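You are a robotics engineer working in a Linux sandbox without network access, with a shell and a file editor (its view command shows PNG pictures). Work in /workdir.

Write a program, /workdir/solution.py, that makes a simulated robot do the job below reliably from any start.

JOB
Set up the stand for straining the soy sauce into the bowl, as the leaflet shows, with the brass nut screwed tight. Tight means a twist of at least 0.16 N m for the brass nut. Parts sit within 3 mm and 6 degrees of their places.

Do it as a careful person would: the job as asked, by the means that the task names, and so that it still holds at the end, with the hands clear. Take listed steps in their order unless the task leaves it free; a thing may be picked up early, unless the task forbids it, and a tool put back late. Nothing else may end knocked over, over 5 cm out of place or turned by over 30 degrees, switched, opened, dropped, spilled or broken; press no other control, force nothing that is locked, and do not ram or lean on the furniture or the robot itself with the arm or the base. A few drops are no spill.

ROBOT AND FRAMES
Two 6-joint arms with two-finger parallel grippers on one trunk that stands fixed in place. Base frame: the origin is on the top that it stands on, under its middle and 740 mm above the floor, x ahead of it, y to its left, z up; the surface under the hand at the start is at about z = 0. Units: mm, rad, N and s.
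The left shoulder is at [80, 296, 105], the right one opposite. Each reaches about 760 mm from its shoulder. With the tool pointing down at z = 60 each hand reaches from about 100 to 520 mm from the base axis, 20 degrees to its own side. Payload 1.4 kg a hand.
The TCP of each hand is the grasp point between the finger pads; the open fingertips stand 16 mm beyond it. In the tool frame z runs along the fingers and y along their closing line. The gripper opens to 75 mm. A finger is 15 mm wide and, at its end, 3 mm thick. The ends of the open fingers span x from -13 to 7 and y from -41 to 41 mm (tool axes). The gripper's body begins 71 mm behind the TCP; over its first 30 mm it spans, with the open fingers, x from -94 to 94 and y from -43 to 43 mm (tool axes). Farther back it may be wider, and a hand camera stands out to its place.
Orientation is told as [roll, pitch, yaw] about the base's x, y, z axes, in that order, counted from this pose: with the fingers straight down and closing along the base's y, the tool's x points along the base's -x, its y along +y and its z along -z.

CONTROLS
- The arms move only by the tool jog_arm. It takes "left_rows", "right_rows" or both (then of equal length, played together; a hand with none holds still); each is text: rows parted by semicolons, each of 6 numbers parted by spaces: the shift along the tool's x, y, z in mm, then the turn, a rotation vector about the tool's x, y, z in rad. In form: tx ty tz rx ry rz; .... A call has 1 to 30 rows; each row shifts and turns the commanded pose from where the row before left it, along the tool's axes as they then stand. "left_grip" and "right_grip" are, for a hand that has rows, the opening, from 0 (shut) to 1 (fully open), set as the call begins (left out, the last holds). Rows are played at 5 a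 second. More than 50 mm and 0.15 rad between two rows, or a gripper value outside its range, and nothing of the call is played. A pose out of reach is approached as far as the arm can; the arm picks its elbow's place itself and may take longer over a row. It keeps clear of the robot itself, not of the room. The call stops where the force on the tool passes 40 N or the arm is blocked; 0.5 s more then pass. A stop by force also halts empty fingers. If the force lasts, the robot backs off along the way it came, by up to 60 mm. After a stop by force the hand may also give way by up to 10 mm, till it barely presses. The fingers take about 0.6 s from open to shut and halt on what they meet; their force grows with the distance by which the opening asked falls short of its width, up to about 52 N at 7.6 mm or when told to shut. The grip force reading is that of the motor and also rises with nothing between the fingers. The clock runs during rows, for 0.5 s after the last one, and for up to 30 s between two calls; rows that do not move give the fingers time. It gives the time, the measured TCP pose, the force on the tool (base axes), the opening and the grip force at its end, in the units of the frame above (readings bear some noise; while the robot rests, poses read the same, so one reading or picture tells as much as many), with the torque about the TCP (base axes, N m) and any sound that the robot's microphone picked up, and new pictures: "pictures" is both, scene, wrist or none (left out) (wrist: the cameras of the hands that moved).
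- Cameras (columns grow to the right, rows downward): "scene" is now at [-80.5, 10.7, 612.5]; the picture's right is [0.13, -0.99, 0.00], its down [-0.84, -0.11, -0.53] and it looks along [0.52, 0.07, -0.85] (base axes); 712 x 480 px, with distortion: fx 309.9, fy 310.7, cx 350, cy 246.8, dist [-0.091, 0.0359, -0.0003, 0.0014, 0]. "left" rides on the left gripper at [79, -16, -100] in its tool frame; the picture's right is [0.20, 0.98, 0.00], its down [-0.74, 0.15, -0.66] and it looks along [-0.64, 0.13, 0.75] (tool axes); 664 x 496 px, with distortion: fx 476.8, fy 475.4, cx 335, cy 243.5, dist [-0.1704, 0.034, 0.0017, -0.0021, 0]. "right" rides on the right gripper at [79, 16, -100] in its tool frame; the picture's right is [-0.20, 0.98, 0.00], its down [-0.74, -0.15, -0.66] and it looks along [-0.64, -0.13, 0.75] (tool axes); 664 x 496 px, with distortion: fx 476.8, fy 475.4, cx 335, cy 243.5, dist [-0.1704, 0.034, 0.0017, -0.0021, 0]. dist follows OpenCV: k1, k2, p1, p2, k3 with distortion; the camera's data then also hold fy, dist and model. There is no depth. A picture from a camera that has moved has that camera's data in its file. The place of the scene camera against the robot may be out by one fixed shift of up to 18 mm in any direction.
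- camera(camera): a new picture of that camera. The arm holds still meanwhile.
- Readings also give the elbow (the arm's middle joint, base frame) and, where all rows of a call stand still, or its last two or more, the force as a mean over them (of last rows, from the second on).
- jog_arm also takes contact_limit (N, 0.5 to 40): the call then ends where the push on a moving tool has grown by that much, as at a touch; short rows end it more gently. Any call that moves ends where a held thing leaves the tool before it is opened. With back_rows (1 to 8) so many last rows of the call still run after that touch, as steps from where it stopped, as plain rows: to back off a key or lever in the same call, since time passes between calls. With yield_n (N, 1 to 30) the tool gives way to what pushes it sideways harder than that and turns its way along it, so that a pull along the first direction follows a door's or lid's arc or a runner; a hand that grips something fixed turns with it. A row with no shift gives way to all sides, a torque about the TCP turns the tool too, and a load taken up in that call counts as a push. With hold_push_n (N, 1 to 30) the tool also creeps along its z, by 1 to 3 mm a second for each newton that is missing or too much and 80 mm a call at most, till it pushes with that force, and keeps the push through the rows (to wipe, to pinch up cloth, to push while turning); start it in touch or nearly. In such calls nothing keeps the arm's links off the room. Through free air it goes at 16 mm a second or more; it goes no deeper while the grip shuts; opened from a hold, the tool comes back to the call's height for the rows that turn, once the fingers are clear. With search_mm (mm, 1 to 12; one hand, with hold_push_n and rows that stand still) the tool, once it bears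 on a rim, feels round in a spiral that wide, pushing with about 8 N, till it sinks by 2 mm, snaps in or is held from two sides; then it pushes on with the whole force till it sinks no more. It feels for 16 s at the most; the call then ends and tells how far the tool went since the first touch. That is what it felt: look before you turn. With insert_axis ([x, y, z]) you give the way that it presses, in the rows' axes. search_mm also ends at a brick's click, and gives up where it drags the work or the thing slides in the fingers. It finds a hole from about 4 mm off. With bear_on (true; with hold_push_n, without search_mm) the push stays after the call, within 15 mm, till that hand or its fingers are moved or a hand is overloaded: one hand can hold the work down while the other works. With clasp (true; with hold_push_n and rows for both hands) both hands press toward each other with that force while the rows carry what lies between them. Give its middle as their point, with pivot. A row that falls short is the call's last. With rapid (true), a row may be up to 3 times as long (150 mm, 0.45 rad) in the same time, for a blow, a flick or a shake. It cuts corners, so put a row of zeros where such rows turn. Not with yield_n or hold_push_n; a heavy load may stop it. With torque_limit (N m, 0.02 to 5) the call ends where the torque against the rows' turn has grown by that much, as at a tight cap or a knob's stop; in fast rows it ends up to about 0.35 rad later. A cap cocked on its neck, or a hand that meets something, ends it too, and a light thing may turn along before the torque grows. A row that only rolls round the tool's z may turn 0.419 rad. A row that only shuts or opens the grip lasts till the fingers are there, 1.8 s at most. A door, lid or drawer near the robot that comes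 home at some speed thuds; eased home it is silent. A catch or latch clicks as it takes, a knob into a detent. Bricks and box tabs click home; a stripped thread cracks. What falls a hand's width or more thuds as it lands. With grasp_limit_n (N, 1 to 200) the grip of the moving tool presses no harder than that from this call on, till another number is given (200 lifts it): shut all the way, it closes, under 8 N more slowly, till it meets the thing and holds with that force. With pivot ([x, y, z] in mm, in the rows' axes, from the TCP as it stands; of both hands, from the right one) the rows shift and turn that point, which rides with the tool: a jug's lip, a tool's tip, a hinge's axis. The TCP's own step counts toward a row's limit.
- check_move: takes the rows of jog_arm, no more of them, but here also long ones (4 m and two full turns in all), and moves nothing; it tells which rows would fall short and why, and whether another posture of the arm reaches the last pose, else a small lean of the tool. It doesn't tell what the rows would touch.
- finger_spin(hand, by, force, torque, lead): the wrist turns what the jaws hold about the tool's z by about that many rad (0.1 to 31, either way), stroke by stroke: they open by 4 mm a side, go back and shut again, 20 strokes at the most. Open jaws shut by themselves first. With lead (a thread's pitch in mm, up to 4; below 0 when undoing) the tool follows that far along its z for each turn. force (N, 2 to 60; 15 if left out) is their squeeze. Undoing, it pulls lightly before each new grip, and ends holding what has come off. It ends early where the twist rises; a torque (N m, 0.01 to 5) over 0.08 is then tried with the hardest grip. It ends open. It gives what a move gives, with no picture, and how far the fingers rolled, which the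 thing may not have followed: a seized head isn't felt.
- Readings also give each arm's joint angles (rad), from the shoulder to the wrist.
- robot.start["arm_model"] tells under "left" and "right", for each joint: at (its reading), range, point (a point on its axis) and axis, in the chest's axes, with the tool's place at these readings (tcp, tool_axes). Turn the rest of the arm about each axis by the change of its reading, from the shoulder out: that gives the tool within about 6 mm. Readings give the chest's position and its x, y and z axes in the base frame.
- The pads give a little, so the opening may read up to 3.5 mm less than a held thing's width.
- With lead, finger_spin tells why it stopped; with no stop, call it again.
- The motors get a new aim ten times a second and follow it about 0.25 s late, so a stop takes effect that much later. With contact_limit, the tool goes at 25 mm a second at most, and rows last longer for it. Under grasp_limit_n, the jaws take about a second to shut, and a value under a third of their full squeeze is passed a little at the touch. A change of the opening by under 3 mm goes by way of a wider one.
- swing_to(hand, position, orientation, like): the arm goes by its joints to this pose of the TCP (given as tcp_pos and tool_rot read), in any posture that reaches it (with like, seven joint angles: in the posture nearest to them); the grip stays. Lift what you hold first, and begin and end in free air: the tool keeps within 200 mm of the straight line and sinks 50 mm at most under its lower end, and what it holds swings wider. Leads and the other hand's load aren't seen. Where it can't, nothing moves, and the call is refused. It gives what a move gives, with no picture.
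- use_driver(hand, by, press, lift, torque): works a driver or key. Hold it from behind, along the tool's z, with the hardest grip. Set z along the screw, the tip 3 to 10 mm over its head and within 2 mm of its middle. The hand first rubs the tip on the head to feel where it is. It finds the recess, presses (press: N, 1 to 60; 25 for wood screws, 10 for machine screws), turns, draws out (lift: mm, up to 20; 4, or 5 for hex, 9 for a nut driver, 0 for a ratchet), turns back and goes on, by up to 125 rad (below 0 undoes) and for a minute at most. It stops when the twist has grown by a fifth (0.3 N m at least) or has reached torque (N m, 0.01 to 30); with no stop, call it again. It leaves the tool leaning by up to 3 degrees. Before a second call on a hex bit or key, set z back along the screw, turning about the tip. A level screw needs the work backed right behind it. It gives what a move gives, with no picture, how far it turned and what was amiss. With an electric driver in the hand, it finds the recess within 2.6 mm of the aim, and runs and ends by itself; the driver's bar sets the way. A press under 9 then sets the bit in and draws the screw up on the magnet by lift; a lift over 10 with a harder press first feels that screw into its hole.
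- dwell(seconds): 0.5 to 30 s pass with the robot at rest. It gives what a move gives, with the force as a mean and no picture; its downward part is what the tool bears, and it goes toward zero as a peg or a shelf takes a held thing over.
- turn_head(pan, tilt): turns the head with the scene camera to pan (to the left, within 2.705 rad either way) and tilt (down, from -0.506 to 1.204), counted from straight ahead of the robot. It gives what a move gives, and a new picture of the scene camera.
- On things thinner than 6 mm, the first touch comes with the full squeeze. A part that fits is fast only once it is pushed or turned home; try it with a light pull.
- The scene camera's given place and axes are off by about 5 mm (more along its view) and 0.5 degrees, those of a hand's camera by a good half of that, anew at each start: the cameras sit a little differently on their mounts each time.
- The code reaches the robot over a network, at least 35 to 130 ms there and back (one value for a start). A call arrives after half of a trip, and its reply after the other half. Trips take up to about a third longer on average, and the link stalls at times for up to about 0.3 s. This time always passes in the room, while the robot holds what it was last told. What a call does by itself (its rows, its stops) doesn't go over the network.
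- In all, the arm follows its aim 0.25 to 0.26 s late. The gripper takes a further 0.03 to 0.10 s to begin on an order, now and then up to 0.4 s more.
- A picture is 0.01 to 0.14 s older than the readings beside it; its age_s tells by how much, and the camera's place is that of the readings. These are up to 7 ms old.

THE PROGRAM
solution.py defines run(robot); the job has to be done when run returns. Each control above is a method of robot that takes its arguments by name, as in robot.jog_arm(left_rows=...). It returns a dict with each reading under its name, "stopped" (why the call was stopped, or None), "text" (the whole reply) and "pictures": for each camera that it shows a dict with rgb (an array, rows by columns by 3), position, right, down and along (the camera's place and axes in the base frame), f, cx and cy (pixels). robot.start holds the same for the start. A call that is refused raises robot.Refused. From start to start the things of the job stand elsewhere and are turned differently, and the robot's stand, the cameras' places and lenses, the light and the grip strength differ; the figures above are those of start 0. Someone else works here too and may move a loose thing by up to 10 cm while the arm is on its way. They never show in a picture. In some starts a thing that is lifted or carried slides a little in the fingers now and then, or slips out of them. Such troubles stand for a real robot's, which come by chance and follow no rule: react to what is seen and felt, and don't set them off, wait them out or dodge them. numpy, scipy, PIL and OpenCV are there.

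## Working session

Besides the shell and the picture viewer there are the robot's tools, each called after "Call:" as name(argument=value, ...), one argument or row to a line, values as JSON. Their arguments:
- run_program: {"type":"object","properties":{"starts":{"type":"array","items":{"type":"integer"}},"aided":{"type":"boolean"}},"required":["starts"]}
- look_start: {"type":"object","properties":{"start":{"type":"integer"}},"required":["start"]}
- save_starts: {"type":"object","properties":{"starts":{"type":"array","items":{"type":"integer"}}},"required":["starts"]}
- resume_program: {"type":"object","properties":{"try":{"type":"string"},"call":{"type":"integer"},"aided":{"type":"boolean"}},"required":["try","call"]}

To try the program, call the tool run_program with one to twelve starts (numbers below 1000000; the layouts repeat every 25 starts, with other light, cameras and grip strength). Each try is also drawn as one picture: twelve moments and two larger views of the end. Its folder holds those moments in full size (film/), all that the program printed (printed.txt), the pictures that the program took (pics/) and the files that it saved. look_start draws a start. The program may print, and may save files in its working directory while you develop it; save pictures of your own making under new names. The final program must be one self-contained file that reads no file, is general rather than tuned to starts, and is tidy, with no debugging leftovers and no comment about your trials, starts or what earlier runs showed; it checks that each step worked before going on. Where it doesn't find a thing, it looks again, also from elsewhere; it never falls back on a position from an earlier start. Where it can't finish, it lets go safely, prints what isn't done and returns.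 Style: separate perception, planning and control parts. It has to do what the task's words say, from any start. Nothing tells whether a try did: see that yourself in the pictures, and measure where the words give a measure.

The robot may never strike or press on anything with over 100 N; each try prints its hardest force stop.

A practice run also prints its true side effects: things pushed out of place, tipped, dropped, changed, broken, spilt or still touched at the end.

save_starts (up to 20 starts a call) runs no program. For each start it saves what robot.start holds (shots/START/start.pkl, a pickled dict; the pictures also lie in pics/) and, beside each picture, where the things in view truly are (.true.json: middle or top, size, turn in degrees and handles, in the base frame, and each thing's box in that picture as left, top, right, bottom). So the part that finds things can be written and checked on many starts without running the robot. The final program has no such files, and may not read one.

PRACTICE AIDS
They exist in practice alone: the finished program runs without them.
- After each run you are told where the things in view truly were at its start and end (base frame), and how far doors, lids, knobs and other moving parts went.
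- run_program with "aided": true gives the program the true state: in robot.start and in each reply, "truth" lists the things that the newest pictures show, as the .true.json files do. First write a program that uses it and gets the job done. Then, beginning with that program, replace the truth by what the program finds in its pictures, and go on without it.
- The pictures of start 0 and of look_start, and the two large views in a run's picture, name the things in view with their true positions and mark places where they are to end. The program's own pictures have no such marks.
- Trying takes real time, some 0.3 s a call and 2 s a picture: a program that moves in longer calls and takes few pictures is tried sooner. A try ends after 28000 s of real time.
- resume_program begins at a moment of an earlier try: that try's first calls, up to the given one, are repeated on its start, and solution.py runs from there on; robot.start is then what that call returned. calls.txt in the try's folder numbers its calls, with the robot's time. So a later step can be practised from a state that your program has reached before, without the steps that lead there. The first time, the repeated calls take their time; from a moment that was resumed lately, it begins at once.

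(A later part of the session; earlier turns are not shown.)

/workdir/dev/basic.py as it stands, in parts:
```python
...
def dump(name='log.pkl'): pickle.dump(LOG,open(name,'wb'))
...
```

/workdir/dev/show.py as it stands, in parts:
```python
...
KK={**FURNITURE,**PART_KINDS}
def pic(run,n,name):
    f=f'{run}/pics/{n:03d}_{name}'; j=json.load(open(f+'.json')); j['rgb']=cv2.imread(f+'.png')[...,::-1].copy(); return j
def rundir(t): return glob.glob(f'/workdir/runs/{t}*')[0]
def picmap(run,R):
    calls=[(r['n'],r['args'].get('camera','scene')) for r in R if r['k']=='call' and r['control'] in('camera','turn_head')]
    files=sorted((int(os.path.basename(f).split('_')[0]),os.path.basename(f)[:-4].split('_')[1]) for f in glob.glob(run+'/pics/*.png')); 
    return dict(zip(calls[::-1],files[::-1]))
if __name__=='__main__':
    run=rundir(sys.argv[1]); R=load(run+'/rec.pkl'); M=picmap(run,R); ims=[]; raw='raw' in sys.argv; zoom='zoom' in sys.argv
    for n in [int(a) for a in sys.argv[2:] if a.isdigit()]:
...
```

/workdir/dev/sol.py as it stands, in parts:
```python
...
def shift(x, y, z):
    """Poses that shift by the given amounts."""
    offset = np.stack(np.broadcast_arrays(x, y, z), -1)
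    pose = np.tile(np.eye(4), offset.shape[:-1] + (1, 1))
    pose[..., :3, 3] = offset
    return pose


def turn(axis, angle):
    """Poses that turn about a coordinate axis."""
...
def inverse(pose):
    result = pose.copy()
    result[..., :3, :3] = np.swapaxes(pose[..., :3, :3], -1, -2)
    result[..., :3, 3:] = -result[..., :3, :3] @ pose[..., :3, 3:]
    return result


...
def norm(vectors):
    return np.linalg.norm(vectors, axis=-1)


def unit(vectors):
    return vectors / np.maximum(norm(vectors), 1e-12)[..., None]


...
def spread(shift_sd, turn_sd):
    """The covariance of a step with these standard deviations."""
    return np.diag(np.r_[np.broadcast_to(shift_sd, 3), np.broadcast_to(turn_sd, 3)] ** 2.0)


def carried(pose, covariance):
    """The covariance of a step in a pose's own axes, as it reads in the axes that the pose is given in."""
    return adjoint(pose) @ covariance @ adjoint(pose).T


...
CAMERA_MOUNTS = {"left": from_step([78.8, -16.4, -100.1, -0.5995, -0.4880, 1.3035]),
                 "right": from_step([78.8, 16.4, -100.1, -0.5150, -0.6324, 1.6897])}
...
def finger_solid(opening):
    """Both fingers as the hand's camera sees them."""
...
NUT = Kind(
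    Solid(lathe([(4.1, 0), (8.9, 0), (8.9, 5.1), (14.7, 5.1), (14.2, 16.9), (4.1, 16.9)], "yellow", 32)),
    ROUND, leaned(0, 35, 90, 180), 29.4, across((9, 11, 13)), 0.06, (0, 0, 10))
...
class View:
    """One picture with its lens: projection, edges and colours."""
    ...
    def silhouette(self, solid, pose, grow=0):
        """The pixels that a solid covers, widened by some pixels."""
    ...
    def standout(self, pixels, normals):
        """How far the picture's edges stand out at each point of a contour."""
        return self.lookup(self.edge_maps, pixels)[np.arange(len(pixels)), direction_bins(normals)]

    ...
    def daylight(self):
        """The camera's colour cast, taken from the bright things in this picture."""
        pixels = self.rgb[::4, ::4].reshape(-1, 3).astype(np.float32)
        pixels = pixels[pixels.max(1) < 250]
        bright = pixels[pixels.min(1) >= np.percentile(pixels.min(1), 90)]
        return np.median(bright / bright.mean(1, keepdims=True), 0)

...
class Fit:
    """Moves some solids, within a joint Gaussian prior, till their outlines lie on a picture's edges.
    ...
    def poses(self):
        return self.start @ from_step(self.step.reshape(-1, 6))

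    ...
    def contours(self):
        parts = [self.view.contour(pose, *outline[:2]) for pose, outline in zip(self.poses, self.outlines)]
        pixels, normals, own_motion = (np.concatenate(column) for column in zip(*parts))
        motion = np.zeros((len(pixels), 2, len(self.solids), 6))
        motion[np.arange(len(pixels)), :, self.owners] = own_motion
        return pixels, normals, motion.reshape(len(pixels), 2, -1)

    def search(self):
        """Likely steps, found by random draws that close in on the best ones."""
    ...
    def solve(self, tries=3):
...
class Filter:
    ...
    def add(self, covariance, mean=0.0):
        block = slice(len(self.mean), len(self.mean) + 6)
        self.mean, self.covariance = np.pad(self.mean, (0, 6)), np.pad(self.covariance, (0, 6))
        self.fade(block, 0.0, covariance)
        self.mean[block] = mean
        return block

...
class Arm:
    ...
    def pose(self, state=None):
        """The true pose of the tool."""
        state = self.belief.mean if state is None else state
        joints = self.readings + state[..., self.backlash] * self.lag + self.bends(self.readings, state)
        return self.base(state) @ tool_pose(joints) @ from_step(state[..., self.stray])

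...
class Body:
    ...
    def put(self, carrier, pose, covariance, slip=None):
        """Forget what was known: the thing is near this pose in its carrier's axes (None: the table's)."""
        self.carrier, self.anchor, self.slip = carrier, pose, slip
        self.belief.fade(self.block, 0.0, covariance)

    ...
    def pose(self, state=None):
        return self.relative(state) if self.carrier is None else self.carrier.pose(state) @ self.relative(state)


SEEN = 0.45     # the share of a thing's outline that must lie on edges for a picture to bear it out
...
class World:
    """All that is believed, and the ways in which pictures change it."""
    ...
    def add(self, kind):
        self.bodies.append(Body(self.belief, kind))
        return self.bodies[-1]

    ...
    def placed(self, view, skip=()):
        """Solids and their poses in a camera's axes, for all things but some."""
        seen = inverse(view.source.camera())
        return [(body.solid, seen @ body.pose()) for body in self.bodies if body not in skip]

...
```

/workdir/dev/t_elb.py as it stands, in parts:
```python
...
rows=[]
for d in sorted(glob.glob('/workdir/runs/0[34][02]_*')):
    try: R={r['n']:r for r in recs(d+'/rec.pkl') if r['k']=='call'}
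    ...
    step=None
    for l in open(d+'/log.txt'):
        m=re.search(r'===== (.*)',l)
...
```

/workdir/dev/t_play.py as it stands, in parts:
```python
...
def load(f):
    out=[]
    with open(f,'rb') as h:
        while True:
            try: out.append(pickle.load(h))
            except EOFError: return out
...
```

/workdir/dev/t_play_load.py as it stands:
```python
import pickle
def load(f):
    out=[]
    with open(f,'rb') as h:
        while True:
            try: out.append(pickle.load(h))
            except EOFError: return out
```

View /workdir/view/n824.png

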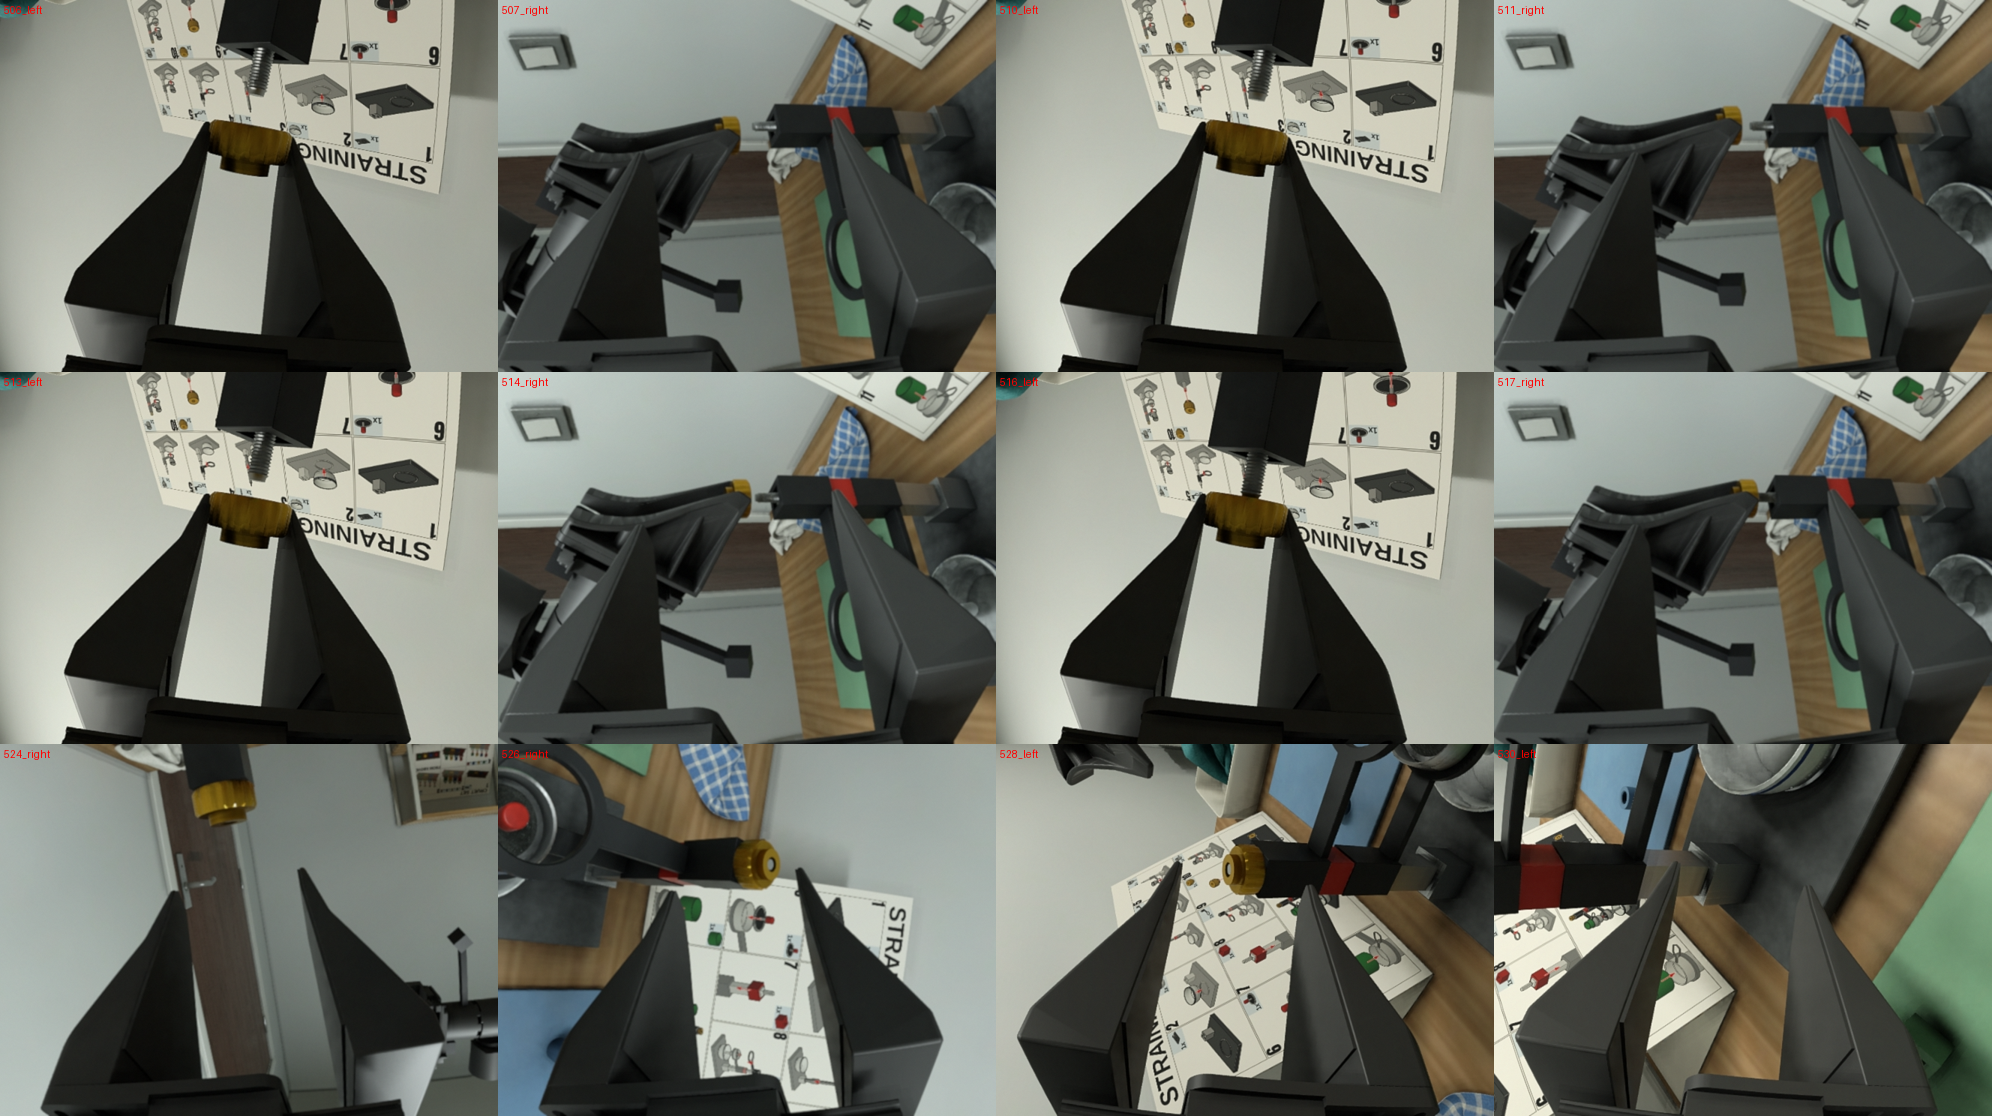

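```bash
cd /workdir/runs/042_start824/pics; python3 - <<'EOF'
from PIL import Image, ImageDraw
fs='462_left 464_left 467_left 470_left 472_left 478_left 480_left 484_left 486_left 492_left 496_left 499_left'.split()
M=Image.new('RGB',(4*498,3*372))
for i,f in enumerate(fs):
    im=Image.open(f+'.png').resize((498,372)); ImageDraw.Draw(im).text((4,4),f,fill='red'); M.paste(im,(i%4*498,i//4*372))
M.save('/workdir/view/n824.png')
EOF
cat /workdir/src/38_find.py; cat /workdir/src/32_fit.py
```

```text
# =============================================================================
# Perception: finding things
# =============================================================================

TABLE_SHAPE = (220, 90)
TABLE_GRID = np.stack(np.meshgrid(np.arange(TABLE_SHAPE[1]), np.arange(TABLE_SHAPE[0]) - 110), -1).reshape(-1, 2) * 8.0


@dataclass
class Sighting:
    score: float
    pose: np.ndarray

    def __lt__(self, other):
        return self.score < other.score


def resting_spread(kind, pose):
    """How far a sighted thing may be from its resting pose: loose parts can lie tilted on an edge."""
    upright = spread((4, 4, 3), (0.1, 0.1, 0.12)) if kind.width else spread((8, 8, 0.3), (0.002, 0.002, 0.04))
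    middle = apply(pose, kind.solid.middle[None])[0]
    return carried(inverse(pose) @ shift(*middle), upright)


def facing_patches(view, solid, pose):
    """Pixels of a solid's coloured patches that face the camera, by colour."""
    points, normals, colours, _ = solid.patches
    seen = apply(pose, points)
    keep = ((normals @ pose[:3, :3].T * unit(seen)).sum(1) < -0.25) & view.shows(seen)
    keep[keep] = ~solid.hides(pose, seen[keep])
    return {name: view.project(seen[keep & (colours == name)]) for name in np.unique(colours[keep])}


def colour_match(view, patches, moves=np.zeros((1, 2))):
    shares = [view.lookup(view.colour(name), pixels[:40] + moves[:, None] if len(pixels) < 40 else
                          pixels[::len(pixels) // 20] + moves[:, None]).mean(1) for name, pixels in patches.items()]
    return np.mean(shares, 0) if shares else np.zeros(len(moves))


def colour_marks(world, view, kind):
    """For each spot of the table, how much a picture shows a patch of a thing's colour and size there."""
    seen, solid = inverse(view.source.camera()), kind.solid
    colour = view.colour(kind.colour).copy()
    for body in world.bodies:
        if body.kind in (TUB, BASE) and kind.width:
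            colour[view.silhouette(body.solid, seen @ body.pose(), 1)] *= 0.3
    points = apply(seen, np.c_[TABLE_GRID, np.full(len(TABLE_GRID), solid.middle[2] + 4)])
    pixels, sums = view.project(points), cv2.integral(colour)
    half = np.sort(solid.high - solid.low)[1] / 2 * view.focal[0] / np.maximum(points[:, 2:], 20)

    def mean_within(reach):
        (left, top), (right, bottom) = (np.clip(pixels + way * reach + 1, 0, view.size).astype(int).T for way in (-1, 1))
        total = sums[bottom, right] - sums[top, right] - sums[bottom, left] + sums[top, left]
        return total / np.maximum((right - left) * (bottom - top), 1)

    return (mean_within(0.8 * half) - mean_within(1.8 * half)) * view.shows(points)


def table_spots(world, views):
    """Which spots of the grid lie on the table: those within the hull of all the wood and boards seen."""
    wood = np.zeros(len(TABLE_GRID), bool)
    for view in views:
        points = apply(inverse(view.told_pose), np.c_[TABLE_GRID, np.zeros(len(TABLE_GRID))])
        wood |= view.shows(points) & (view.lookup(cv2.blur(view.colour("wood"), (7, 7)), view.project(points)) > 0.7)
    wood |= world.top_at(TABLE_GRID) > 0
    count, labels = cv2.connectedComponents(wood.reshape(TABLE_SHAPE).astype(np.uint8))
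    largest = np.bincount(labels.ravel(), minlength=2)[1:].argmax() + 1
    hull = ConvexHull(TABLE_GRID[labels.ravel() == largest]).equations
    return -(TABLE_GRID @ hull[:, :2].T + hull[:, 2]).max(1)


def likely_spots(world, views, kind, skip, vain):
    """The free spots that best match a thing's colour, each with the view that shows it most fully."""
    marks = []
    for view in views:
        world.recall(view)
        marks.append(colour_marks(world, view, kind))
    marks = np.max(marks, 0) * (world.is_open(TABLE_GRID, skip) & (world.table_depth > 0) if kind.width else 1)
    for spot in vain:
        marks[norm(TABLE_GRID - spot) < 40] = 0
    for _ in range(8):
        if marks.max() < 0.02:
            return
        spot = TABLE_GRID[marks.argmax()]
        marks[norm(TABLE_GRID - spot) < max(kind.solid.radius, 30)] = 0
        yield spot, clearest_view(views, spot, kind.solid.radius)


def clearest_view(views, spot, radius):
    points = apply(shift(*spot, 15) @ circle(12), np.array([(radius, 0, 0), (radius / 2, 0, 0)])).reshape(-1, 3)
    seen = [apply(inverse(view.told_pose), points) for view in views]
    return views[np.argmax([view.shows(ring).mean() + 0.1 * unit(ring)[:, 2].mean() for view, ring in zip(views, seen)])]


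def guesses_near(world, view, kind, spot, reach, group):
    """Resting poses of one group within reach of a spot, best first by how the picture's edges and colours suit them."""
    camera, solid = view.source.camera(), kind.solid
    place = shift(*spot, world.top_at(spot[None])[0] if kind.width else 0.0)
    scale = view.focal[0] / norm(place[:3, 3] + solid.middle[2] * UP - camera[:3, 3])
    factor = min(1.0, 38 / (scale * solid.radius))
    small = view.shrunk(factor) if factor < 0.9 else view
    span = reach * scale * small.size[0] / view.size[0]
    moves = np.stack(np.meshgrid(*[np.arange(-span, span + 1, 1.5)] * 2), -1).reshape(-1, 2)
    width, height = small.size
    guesses = []
    for pose in place @ group:
        seen = inverse(camera) @ pose
        outline = visible_outline(small, solid, seen, (), 2.5)
        if len(outline[0]) < 12:
            continue
        pixels, normals, _ = small.contour(seen, *outline[:2])
        columns, rows = (np.clip(pixels[:, axis] + moves[:, axis, None] + 0.5, 0, last).astype(np.int32)
                         for axis, last in enumerate((width - 1, height - 1)))
        edges = small.edge_maps.ravel()[(rows * width + columns) * 8 + direction_bins(normals)]
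        marks = 3 * edges.sum(1) / (len(pixels) + 10) + 0.5 * colour_match(small, facing_patches(small, solid, seen), moves)
        middle = apply(pose, solid.middle[None])[0]
        pixel = small.project(apply(seen, solid.middle[None])[0]) + moves[marks.argmax()]
        ray = camera[:3, :3] @ small.rays(pixel)[0]
        moved = camera[:3, 3] + ray * (middle[2] - camera[2, 3]) / ray[2] - middle
        guesses.append(Sighting(marks.max(), shift(*moved) @ pose))
    return sorted(guesses, reverse=True)


def examine(world, view, kind, guess, skip):
    """Refine a guess at full resolution and score it anew."""
    camera, solid = view.source.camera(), kind.solid
    seen = inverse(camera) @ guess.pose
    prior = resting_spread(kind, guess.pose)
    blockers = [(other, pose) for other, pose in world.placed(view, skip) if other not in FLAT_SOLIDS]
    fit = Fit(view, [solid], seen[None], prior, blockers).solve(tries=1)
    if fit.counts[0] < 12:
        return Sighting(0.0, guess.pose)
    standout = view.standout(*fit.contours()[:2]).mean()
    edges = (0.6 * fit.support[0] + 1.4 * standout) * fit.counts[0] / (fit.counts[0] + 10)
    unlikely = 0.003 * fit.step @ np.linalg.solve(prior, fit.step) + 0.04 * (tilt_of(guess.pose) > 0.1)
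    colours = colour_match(view, facing_patches(view, solid, fit.poses[0]))[0]
    cloud = apply(fit.poses[0], solid.cloud)
    taken = max([(other.distance(apply(inverse(pose), cloud)) < 3).mean() for other, pose in blockers], default=0)
    beyond = 10 * apply(fit.poses[0], solid.patches[0][solid.patches[2] == kind.colour])
    borrowed = max([other.hides(pose, beyond).mean() for other, pose in blockers if kind.colour in other.colours], default=0)
    return Sighting(edges + 0.4 * colours - 0.3 * borrowed - unlikely - 2 * max(taken - 0.1, 0), camera @ fit.poses[0])


def sight(world, view, kind, spot, reach, skip=(), groups=None):
    """The best-fitting pose of a thing near a spot; groups limits how many ways of lying are tried."""
    world.recall(view)
    guesses = [guess for group in kind.resting_poses[:groups]
               for guess in guesses_near(world, view, kind, spot, reach, group)[:3]]
    sightings = [examine(world, view, kind, guess, skip) for guess in guesses
                 if guess.score > max(0.3, max(guesses).score - 0.3)]
    return max(sightings, default=Sighting(0.0, shift(*spot, 0)))


def find(world, views, kind, skip=(), vain=()):
    """The best sighting of a thing anywhere in some views: first as it usually stands, then in any way.

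    Spots where it has been sought in vain are left out.
    """
    best = Sighting(0.0, np.eye(4))
    for groups in (1, None):
        for spot, view in likely_spots(world, views, kind, skip, vain):
            best = max(best, sight(world, view, kind, spot, 20 if kind.width else 80, skip, groups))
            if best.score > 1.0:
                break
        if best.score > 0.85:
            break
    return best
# =============================================================================
# Perception: fitting outlines to a picture
# =============================================================================

def visible_outline(view, solid, pose, others, spacing):
    """The contour points of a solid that neither it nor any other (solid, pose) hides."""
    outline = solid.outline(pose, spacing / view.focal[0])
    seen = apply(pose, outline[0])
    keep = view.shows(seen)
    for blocker, place in [(solid, pose), *others]:
        keep[keep] = ~blocker.hides(place, seen[keep])
    return [column[keep] for column in outline]


class Fit:
    """Moves some solids, within a joint Gaussian prior, till their outlines lie on a picture's edges.

    Poses are in the camera's axes.  The result is `step` (six numbers a solid, in its own axes),
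    the `information` that the picture holds on it, and each solid's `support`.
    """

    def __init__(self, view, solids, poses, prior, others=()):
        self.view, self.solids, self.start, self.prior, self.others = view, solids, poses, prior, list(others)
        self.step = np.zeros(len(prior))
        self.information = np.zeros_like(prior)
        self.support = np.zeros(len(solids))
        self.trace()

    @property
    def poses(self):
        return self.start @ from_step(self.step.reshape(-1, 6))

    @property
    def pull(self):
        """The slope of the picture's log likelihood at the starting poses."""
        return np.linalg.solve(self.prior, self.step) + self.information @ self.step

    def evidence(self, prior):
        """The log likelihood of the picture under another prior."""
        blend = np.eye(len(prior)) + self.information @ prior
        return 0.5 * (self.pull @ prior @ np.linalg.solve(blend, self.pull) - np.linalg.slogdet(blend)[1])

    def trace(self):
        """Pick the contour points that can be seen from the present poses."""
        placed = list(zip(self.solids, self.poses))
        self.outlines = []
        for index, (solid, pose) in enumerate(placed):
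            size = solid.radius * self.view.focal[0] / norm(apply(pose, solid.middle[None])[0])
            rest = placed[:index] + placed[index + 1:] + self.others
            self.outlines.append(visible_outline(self.view, solid, pose, rest, np.clip(size / 12, 2.5, 8)))
        self.counts = np.array([len(outline[0]) for outline in self.outlines])
        self.owners = np.repeat(np.arange(len(placed)), self.counts)

    def contours(self):
        parts = [self.view.contour(pose, *outline[:2]) for pose, outline in zip(self.poses, self.outlines)]
        pixels, normals, own_motion = (np.concatenate(column) for column in zip(*parts))
        motion = np.zeros((len(pixels), 2, len(self.solids), 6))
        motion[np.arange(len(pixels)), :, self.owners] = own_motion
        return pixels, normals, motion.reshape(len(pixels), 2, -1)

    def search(self):
        """Likely steps, found by random draws that close in on the best ones."""
        pixels, normals, motion = (array[::1 + len(self.owners) // 260] for array in self.contours())
        values, vectors = np.linalg.eigh(self.prior)
        root = vectors * np.sqrt(np.maximum(values, 0))
        _, sizes, modes = np.linalg.svd((motion @ root).reshape(-1, len(root)), full_matrices=False)
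        sizes = sizes[:10] / np.sqrt(len(pixels))
        basis = root @ modes[:10].T
        if sizes[0] < 1.5:
            return [self.step]
        moves = np.moveaxis(motion @ basis, (0, 1, 2), (2, 0, 1)).astype(np.float32)
        maps, bins, (width, height) = self.view.edge_maps.ravel(), direction_bins(normals), self.view.size

        def scores(draws):
            draws = draws.astype(np.float32)
            columns = np.clip(draws @ moves[0] + np.float32(pixels[:, 0] + 0.5), 0, width - 1).astype(np.int32)
            rows = np.clip(draws @ moves[1] + np.float32(pixels[:, 1] + 0.5), 0, height - 1).astype(np.int32)
            return maps[(rows * width + columns) * 8 + bins].sum(1) - 0.25 * (draws ** 2).sum(1)

        random = np.random.default_rng(0)
        batches = int(np.clip(np.prod(1 + sizes[:3]) / 100, 1, 10))
        draws = random.normal(size=(batches, 2000, len(sizes))) * 1.2
        marks = np.concatenate([scores(batch) for batch in draws])
        leaders = np.vstack([np.zeros(len(sizes)), draws.reshape(-1, len(sizes))[np.argsort(-marks)[:23]]])
        for reach in (4, 3, 2.5, 2, 1.5, 1):
            jitter = random.normal(size=(len(leaders), 100, len(sizes))) * np.minimum(reach / sizes / 2, 0.8)
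            jitter[:, 0] = 0
            draws = leaders[:, None] + jitter
            marks = scores(draws.reshape(-1, len(sizes))).reshape(len(leaders), -1)
            leaders = draws[np.arange(len(leaders)), marks.argmax(1)]
        chosen = []
        for leader in leaders[np.argsort(-marks.max(1))[:8]]:
            if len(chosen) < 3 and all(norm((leader - other) * sizes) > 3 for other in chosen):
                chosen.append(leader)
        return [basis @ leader for leader in chosen]

    def settle(self, widths):
        """Soft matching of contour points to nearby edges, with a shrinking capture width (pixels).

        Each solid may seem a little fatter or thinner than it is, so that thin things tell little of their distance.
        """
        if len(self.owners) < 8:
            return -np.inf
        size, stiffness = len(self.step), np.linalg.inv(self.prior)
        outward = np.vstack([outline[2] for outline in self.outlines])
        ranges = np.array([norm(apply(pose, solid.middle[None])[0]) for solid, pose in zip(self.solids, self.start)])
        firmness = np.diag(np.hypot(0.08, 0.2 * ranges / self.view.focal[0]) ** -2)
        for width in widths:
            pixels, normals, motion = self.contours()
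            slopes = (motion * normals[..., None]).sum(1)
            swelling = (slopes.reshape(len(slopes), -1, 6)[..., :3] * outward[:, None]).sum(2)
            slopes = np.c_[slopes, swelling]
            offsets, strengths = self.view.edges(pixels, normals, int(2.5 * width + 2))
            change = np.zeros(slopes.shape[1])
            for _ in range(3):
                likeness = strengths * np.exp(-0.5 * ((offsets - (slopes @ change)[:, None]) / width) ** 2)
                shares = likeness / (likeness.sum(1, keepdims=True) + 0.15)
                normal = slopes.T @ (slopes * shares.sum(1)[:, None]) / (1.5 * width) ** 2
                pull = slopes.T @ (shares * offsets).sum(1) / (1.5 * width) ** 2
                pull[:size] -= stiffness @ self.step
                change = np.linalg.solve(normal + block_diag(stiffness, firmness), pull)
            self.step = self.step + change[:size]
        shared = normal[:size, size:]
        self.information = normal[:size, :size] - shared @ np.linalg.solve(normal[size:, size:] + firmness, shared.T)
        hits = np.minimum(2 * likeness.max(1), 1)
        self.support = np.bincount(self.owners, hits, len(self.solids)) / np.maximum(self.counts, 1)
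        return hits.sum() - 0.5 * self.step @ stiffness @ self.step

    def solve(self, tries=3):
        if len(self.owners) < 8:
            return self
        starts = self.search()[:tries]
        if len(starts) > 1:
            results = []
            for self.step in starts:
                results.append((self.settle((2.0, 1.3, 0.9)), self.step))
            starts = [max(results, key=lambda result: result[0])[1]]
        self.step = starts[0]
        self.trace()
        self.settle((2.0, 1.4, 1.0))
        self.trace()
        self.settle((0.8, 0.6))
        return self
```

View /workdir/view/n824.png

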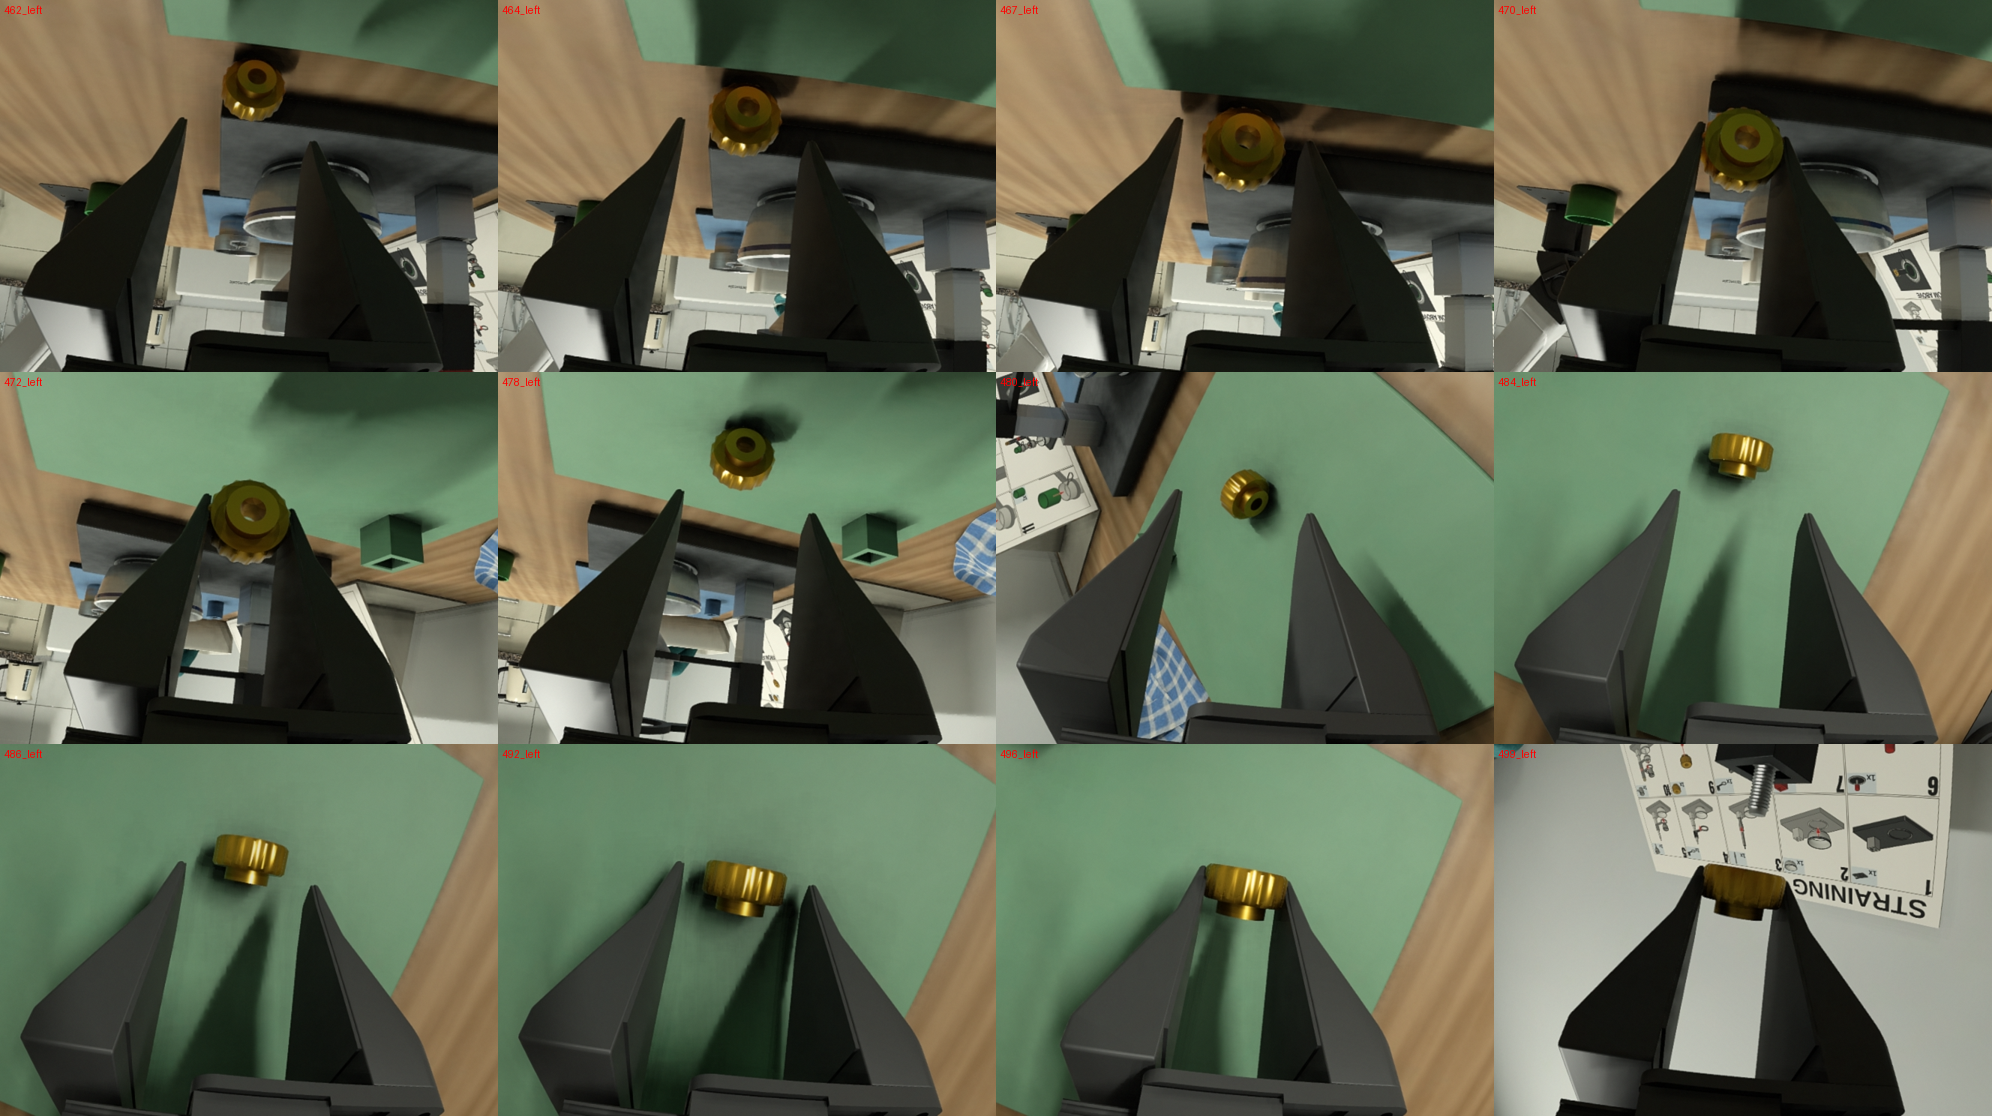

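```bash
cd /workdir/dev; cat > t_rev.py <<'EOF'
from show import *
import glob,re
REV=shift(0,0,22)@turn(Y,np.pi); out=[]
runs=sorted(glob.glob('/workdir/runs/0[34][02]_*'))
runs=[r for r in runs if os.path.exists(r+'/rec.pkl')][int(sys.argv[1])::2]
for run in runs:
    try: R=load(run+'/rec.pkl'); M=picmap(run,R)
    except Exception as e: print(run,e); continue
    L=open(run+'/log.txt').read(); m=re.search(r'\[(\d+) \d+s\] ===== nut',L)
    if not m: continue
    n0=int(m[1]); m=re.search(r'\[(\d+) \d+s\] NUT',L); n1=int(m[1]) if m else n0+80
    last={r['pic']:r for r in R if r['k']=='reg' and 'nut' in r['verdict'] and r['pic'][1]!='scene' and r['pic'][0]<=n1}
    for key,r in last.items():
        if key not in M or r['verdict']['nut']<SEEN: continue
        v=View(pic(run,*M[key])); W=World(); W.head.camera=lambda s=None:r['cam']; v.source=W.head; W.recall=lambda v:None; B={}
        for k,p in r['bodies']: B[k]=W.add(KK[k]); B[k].put(None,p,spread(1,.01)); B[k].trusted=k not in('tub','leaflet')
        for s,(t,o) in r['tools'].items(): v.covered|=v.silhouette(finger_solid(o),inverse(r['cam'])@t,3)
        v.covered[415:]=True; v.white=v.daylight()
        b=B['nut']; seen=inverse(r['cam'])@b.pose(); row=[]
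        for p in (seen,seen@REV):
            f=Fit(v,[b.solid],p[None],carried(shift(0,0,11),spread(1.5,.08)),W.placed(v,[b])).solve(tries=1)
            so=v.standout(*f.contours()[:2]).mean() if f.counts[0]>=8 else 0
            row+=[f.support[0],f.counts[0],so]
        t,o=r['tools'][key[1]]; own=norm(t[:3,3]-b.pose()[:3,3])<25 and o<33
        out.append((run[-12:],key[0],key[0]>=n0,own,norm(seen[:3,3]),abs(unit(seen[:3,3])@seen[:3,2]),*row))
pickle.dump(out,open(f'/tmp/rev{sys.argv[1]}.pkl','wb'))
EOF
export OMP_NUM_THREADS=1 OPENBLAS_NUM_THREADS=1; (timeout 250 python3 t_rev.py 0 > /tmp/a0.txt 2>&1 &) ; timeout 250 python3 t_rev.py 1 > /tmp/a1.txt 2>&1; sleep 8; tail -5 /tmp/a0.txt /tmp/a1.txt; cat > /tmp/rv.py <<'EOF'
import pickle,numpy as np
np.set_printoptions(precision=2,suppress=True,linewidth=200)
O=pickle.load(open('/tmp/rev0.pkl','rb'))+pickle.load(open('/tmp/rev1.pkl','rb'))
A=np.array([o[2:] for o in O],float); print(len(A),len({o[0] for o in O}))
step,own,rng,ax,s0,c0,o0,s1,c1,o1=A.T
for name,k in [('own',own>0),('near',(own==0)&(rng<210)),('mid',(own==0)&(rng>=210)&(rng<330)),('far',(own==0)&(rng>=330))]:
    k=k&(c0>=25)&(c1>=25)
    print(name,k.sum(),'s0',np.percentile(s0[k],[5,50,95]),'ds',np.percentile((s0-s1)[k],[0,1,5,25,50,75]),'do',np.percentile((o0-o1)[k],[0,1,5,25,50,75]),'both',np.percentile((s0-s1+o0-o1)[k],[0,1,5,25,50,75]))
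for o,d in zip(O,s0-s1):
    if d<-.05 and o[7]>=25: print(o[:4],np.array(o[4:]))
EOF
python3 /tmp/rv.py
```

```text
tail: option used in invalid context -- 5
Traceback (most recent call last):
  File "/tmp/rv.py", line 3, in <module>
    O=pickle.load(open('/tmp/rev0.pkl','rb'))+pickle.load(open('/tmp/rev1.pkl','rb'))
                  ~~~~^^^^^^^^^^^^^^^^^^^^^^
FileNotFoundError: [Errno 2] No such file or directory: '/tmp/rev0.pkl'
```

```bash
cd /workdir/dev; cat /tmp/a0.txt | tail -n 5; sed -i 's/^import glob,re/import glob,re,os/' t_rev.py; export OMP_NUM_THREADS=1 OPENBLAS_NUM_THREADS=1; (timeout 250 python3 t_rev.py 0 > /tmp/a0.txt 2>&1 &) ; timeout 250 python3 t_rev.py 1 > /tmp/a1.txt 2>&1; sleep 8; tail -n 5 /tmp/a0.txt; tail -n 5 /tmp/a1.txt; python3 /tmp/rv.py
```

```text
377 10
own 61 s0 [0.69 0.82 0.89] ds [-0.01  0.04  0.11  0.36  0.41  0.45] do [0.05 0.07 0.11 0.17 0.2  0.22] both [0.05 0.13 0.22 0.54 0.6  0.66]
near 76 s0 [0.61 0.74 0.83] ds [-0.13 -0.08  0.02  0.18  0.28  0.36] do [-0.07 -0.04  0.01  0.08  0.13  0.19] both [-0.17 -0.14  0.05  0.26  0.38  0.53]
mid 122 s0 [0.65 0.78 0.93] ds [-0.06 -0.04  0.01  0.14  0.3   0.38] do [-0.04 -0.03  0.    0.06  0.15  0.19] both [-0.08 -0.04  0.02  0.2   0.44  0.57]
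far 103 s0 [0.59 0.8  0.9 ] ds [-0.08 -0.04  0.06  0.22  0.3   0.37] do [-0.    0.01  0.02  0.09  0.12  0.15] both [-0.04 -0.03  0.09  0.33  0.42  0.51]
('040_start708', 143, False, np.False_) [401.68   0.14   0.52  72.     0.26   0.6   82.     0.22]
('040_start716', 338, False, np.False_) [173.53   0.29   0.54  28.     0.28   0.85  21.     0.36]
('040_start716', 343, False, np.False_) [167.52   0.39   0.72  32.     0.36   0.78  27.     0.43]
('040_start721', 310, False, np.False_) [123.36   0.54   0.64  33.     0.3    0.77  34.     0.33]
('040_start707', 158, False, np.False_) [283.13   0.29   0.51 106.     0.27   0.58  95.     0.21]
('040_start722', 384, True, np.False_) [351.64   0.13   0.63  38.     0.3    0.72  23.     0.31]
```

```bash
cd /workdir/dev; grep -n "^SEEN\|^BELIED\|SEEN, " ../src/*.py; sed -n 1,94p ../src/36_world.py; grep -n "def pic\b\|def pic(" -A8 *.py | head -30
```

```text
../src/36_world.py:1:SEEN = 0.45     # the share of a thing's outline that must lie on edges for a picture to bear it out
../src/36_world.py:2:BELIED = 0.38   # the share under which a close picture shows that it is not there
SEEN = 0.45     # the share of a thing's outline that must lie on edges for a picture to bear it out
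BELIED = 0.38   # the share under which a close picture shows that it is not there
PLAIN_HANDLE = 0.13   # how far a handle must stand out in a picture to count as seen


class World:
    """All that is believed, and the ways in which pictures change it."""

    def __init__(self):
        self.belief = Filter()
        self.arms = {side: Arm(self.belief, side) for side in SIDES}
        self.head = Head(self.belief)
        self.bodies = []
        self.casts = {}           # each camera's colour cast, as each of its pictures had it
        self.table_depth = None   # how far inside the table's edge each spot of the grid lies

    def add(self, kind):
        self.bodies.append(Body(self.belief, kind))
        return self.bodies[-1]

    def view(self, name, picture):
        """A picture with the robot's own parts masked out."""
        view = View(picture)
        view.source = self.arms.get(name, self.head)
        self.recall(view)
        for arm in self.arms.values():
            view.covered |= arm_mask(view, arm)
        self.casts.setdefault(name, []).append(view.daylight())
        view.white = np.median(self.casts[name], 0)
        return view

    def align_fingers(self, arm, picture):
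        """Learn how a hand's camera sits from a picture of its empty fingers against a plain background."""
        def poses_of(state):
            return inverse(arm.lens(state))[..., None, :, :]

        view, solid = View(picture), finger_solid(arm.opening)
        view.covered[rack_row(view, arm):] = True
        poses, slopes = self.belief.linearise(poses_of)
        noise = spread(0.15, 0.002)
        fit = Fit(view, [solid], poses, slopes @ self.belief.covariance @ slopes.T + noise).solve()
        if fit.support[0] > 0.4:
            self.belief.absorb(poses_of, noise, fit)
        return fit.support[0]

    def top_at(self, spots):
        """The height of the table, board or base at each spot."""
        heights = np.zeros(len(spots))
        for body in self.bodies:
            if body.solid in FLAT_SOLIDS:
                slab = body.solid.pieces[0]
                inside = slab.distance(apply(inverse(body.pose()), np.c_[spots, np.full(len(spots), 4.0)])) < 0
                heights[inside] = slab.vertices[:, 2].max()
        return heights

    def ground(self, body):
        """Take in that a loose part touches the top under it, unless it plainly lies on something else."""
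        pose, vertices = body.pose(), body.solid.vertices
        points = apply(pose, vertices)
        gaps = points[:, 2] - np.min([self.top_at(points[:, :2] + aside) for aside in 3 * SQUARE[:, :2, 0]], 0)
        if -8 < gaps.min() < 4.5:
            slopes = np.r_[pose[2, :3], np.cross(vertices[gaps.argmin()], pose[2, :3])]
            self.belief.constrain(body.block, slopes, -gaps.min(), 0.6)

    def is_open(self, spots, skip=()):
        """Which spots are in front of the leaflet and not taken by the robot or by a known thing."""
        free = norm(spots) > 65
        for foot in ARM_FEET.values():
            free &= (abs(spots - foot[:2, 3]) > FOOT.pieces[0].vertices.max(0)[:2]).any(1)
        for body in self.bodies:
            if body in skip or body.solid in FLAT_SOLIDS or body.carrier is not None:
                continue
            if body.kind is LEAFLET:
                x, y, _ = apply(inverse(body.pose()), np.c_[spots, np.zeros(len(spots))]).T
                free &= (x < body.solid.low[0]) | ((abs(y) > body.solid.high[1]) & (x < 0))
            else:
                hull = ConvexHull(apply(body.pose(), body.solid.vertices)[:, :2]).equations
                free &= (spots @ hull[:, :2].T + hull[:, 2]).max(1) > (-12 if body.kind in (RING_ARM, POST) else 5)
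        return free

    def recall(self, view):
        """Turn the believed scene camera to where it was for a picture."""
        if view.source is self.head:
            self.head.note(view.told_pose)

    def placed(self, view, skip=()):
        """Solids and their poses in a camera's axes, for all things but some."""
        seen = inverse(view.source.camera())
        return [(body.solid, seen @ body.pose()) for body in self.bodies if body not in skip]

    def in_view(self, view, body):
        points = apply(inverse(view.source.camera()) @ body.pose(), body.solid.cloud)
        return view.shows(points).sum() >= 5

show.py:5:def pic(run,n,name):
show.py-6-    f=f'{run}/pics/{n:03d}_{name}'; j=json.load(open(f+'.json')); j['rgb']=cv2.imread(f+'.png')[...,::-1].copy(); return j
show.py-7-def rundir(t): return glob.glob(f'/workdir/runs/{t}*')[0]
show.py-8-def picmap(run,R):
show.py-9-    calls=[(r['n'],r['args'].get('camera','scene')) for r in R if r['k']=='call' and r['control'] in('camera','turn_head')]
show.py-10-    files=sorted((int(os.path.basename(f).split('_')[0]),os.path.basename(f)[:-4].split('_')[1]) for f in glob.glob(run+'/pics/*.png')); 
show.py-11-    return dict(zip(calls[::-1],files[::-1]))
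show.py-12-if __name__=='__main__':
show.py-13-    run=rundir(sys.argv[1]); R=load(run+'/rec.pkl'); M=picmap(run,R); ims=[]; raw='raw' in sys.argv; zoom='zoom' in sys.argv
```

```bash
cd /workdir/dev; cat > t_824.py <<'EOF'
from show import *
run=rundir('042_start824'); REV=shift(0,0,22)@turn(Y,np.pi)
for n in (470,472,496,499,506,510,513):
    v=View(pic(run,n,'left')); cam=inverse(CAMERA_MOUNTS['left'])
    v.covered|=v.silhouette(finger_solid(28.5),cam,3); v.covered[415:]=True; v.white=v.daylight()
    res=[]
    for a in range(0,360,15):
        best=None
        for x,z in ((-3,2),(0,8)):
            p=cam@shift(x,0,z)@turn(Y,np.radians(a))@shift(0,0,-11)
            f=Fit(v,[NUT.solid],p[None],carried(shift(0,0,11),spread(3,.08)),[]).solve(tries=1)
            if best is None or f.support[0]>best.support[0]: best=f
        res.append((best.support[0],a,best))
    print(n,' '.join(f'{a}:{s:.2f}' for s,a,_ in res))
    s,a,f=max(res,key=lambda r:r[0]); P=f.poses[0]
    g=Fit(v,[NUT.solid],(P@REV)[None],carried(shift(0,0,11),spread(2,.08)),[]).solve(tries=1)
    h=Fit(v,[NUT.solid],(g.poses[0]@REV)[None],carried(shift(0,0,11),spread(2,.08)),[]).solve(tries=1)
    print('   best',a,round(s,2),f.counts,(inverse(cam)@P@shift(0,0,11))[:3,3].round(1),'flipped',g.support.round(2),g.counts,'back',h.support.round(2))
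EOF
python3 t_824.py
```

```text
470 0:0.28 15:0.21 30:0.22 45:0.40 60:0.44 75:0.22 90:0.39 105:0.34 120:0.44 135:0.27 150:0.41 165:0.34 180:0.36 195:0.38 210:0.24 225:0.37 240:0.35 255:0.19 270:0.27 285:0.45 300:0.64 315:0.63 330:0.45 345:0.30
   best 300 0.64 [142] [ 5.9 -2.5  2.8] flipped [0.48] [90] back [0.66]
472 0:0.32 15:0.26 30:0.25 45:0.23 60:0.26 75:0.38 90:0.41 105:0.50 120:0.60 135:0.51 150:0.48 165:0.38 180:0.44 195:0.49 210:0.33 225:0.36 240:0.27 255:0.28 270:0.27 285:0.61 300:0.56 315:0.52 330:0.35 345:0.37
   best 285 0.61 [142] [ 6.2 -2.5  3.1] flipped [0.54] [89] back [0.57]
496 0:0.16 15:0.22 30:0.53 45:0.87 60:0.86 75:0.86 90:0.22 105:0.20 120:0.17 135:0.20 150:0.19 165:0.18 180:0.19 195:0.23 210:0.32 225:0.57 240:0.50 255:0.59 270:0.20 285:0.21 300:0.17 315:0.23 330:0.19 345:0.16
   best 45 0.87 [54] [ 5.1 -2.1  8.6] flipped [0.51] [63] back [0.81]
499 0:0.17 15:0.20 30:0.36 45:0.87 60:0.85 75:0.89 90:0.26 105:0.26 120:0.19 135:0.24 150:0.28 165:0.24 180:0.26 195:0.24 210:0.43 225:0.56 240:0.59 255:0.61 270:0.23 285:0.18 300:0.19 315:0.21 330:0.21 345:0.18
   best 75 0.89 [83] [ 6.3 -2.2  7.7] flipped [0.51] [83] back [0.79]
506 0:0.19 15:0.22 30:0.21 45:0.86 60:0.87 75:0.36 90:0.25 105:0.20 120:0.21 135:0.22 150:0.22 165:0.26 180:0.19 195:0.22 210:0.44 225:0.49 240:0.49 255:0.28 270:0.27 285:0.27 300:0.19 315:0.18 330:0.21 345:0.17
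   best 60 0.87 [56] [ 5.1 -2.1  9. ] flipped [0.53] [62] back [0.83]
510 0:0.15 15:0.19 30:0.38 45:0.87 60:0.86 75:0.54 90:0.25 105:0.22 120:0.21 135:0.29 150:0.24 165:0.24 180:0.19 195:0.26 210:0.39 225:0.51 240:0.55 255:0.24 270:0.23 285:0.24 300:0.14 315:0.20 330:0.24 345:0.17
   best 45 0.87 [55] [ 4.8 -2.   9.2] flipped [0.54] [60] back [0.81]
513 0:0.19 15:0.20 30:0.19 45:0.88 60:0.85 75:0.25 90:0.27 105:0.27 120:0.21 135:0.29 150:0.22 165:0.23 180:0.24 195:0.26 210:0.41 225:0.51 240:0.43 255:0.30 270:0.24 285:0.27 300:0.17 315:0.20 330:0.23 345:0.22
   best 45 0.88 [55] [ 5.  -2.   9.1] flipped [0.56] [82] back [0.8]
```

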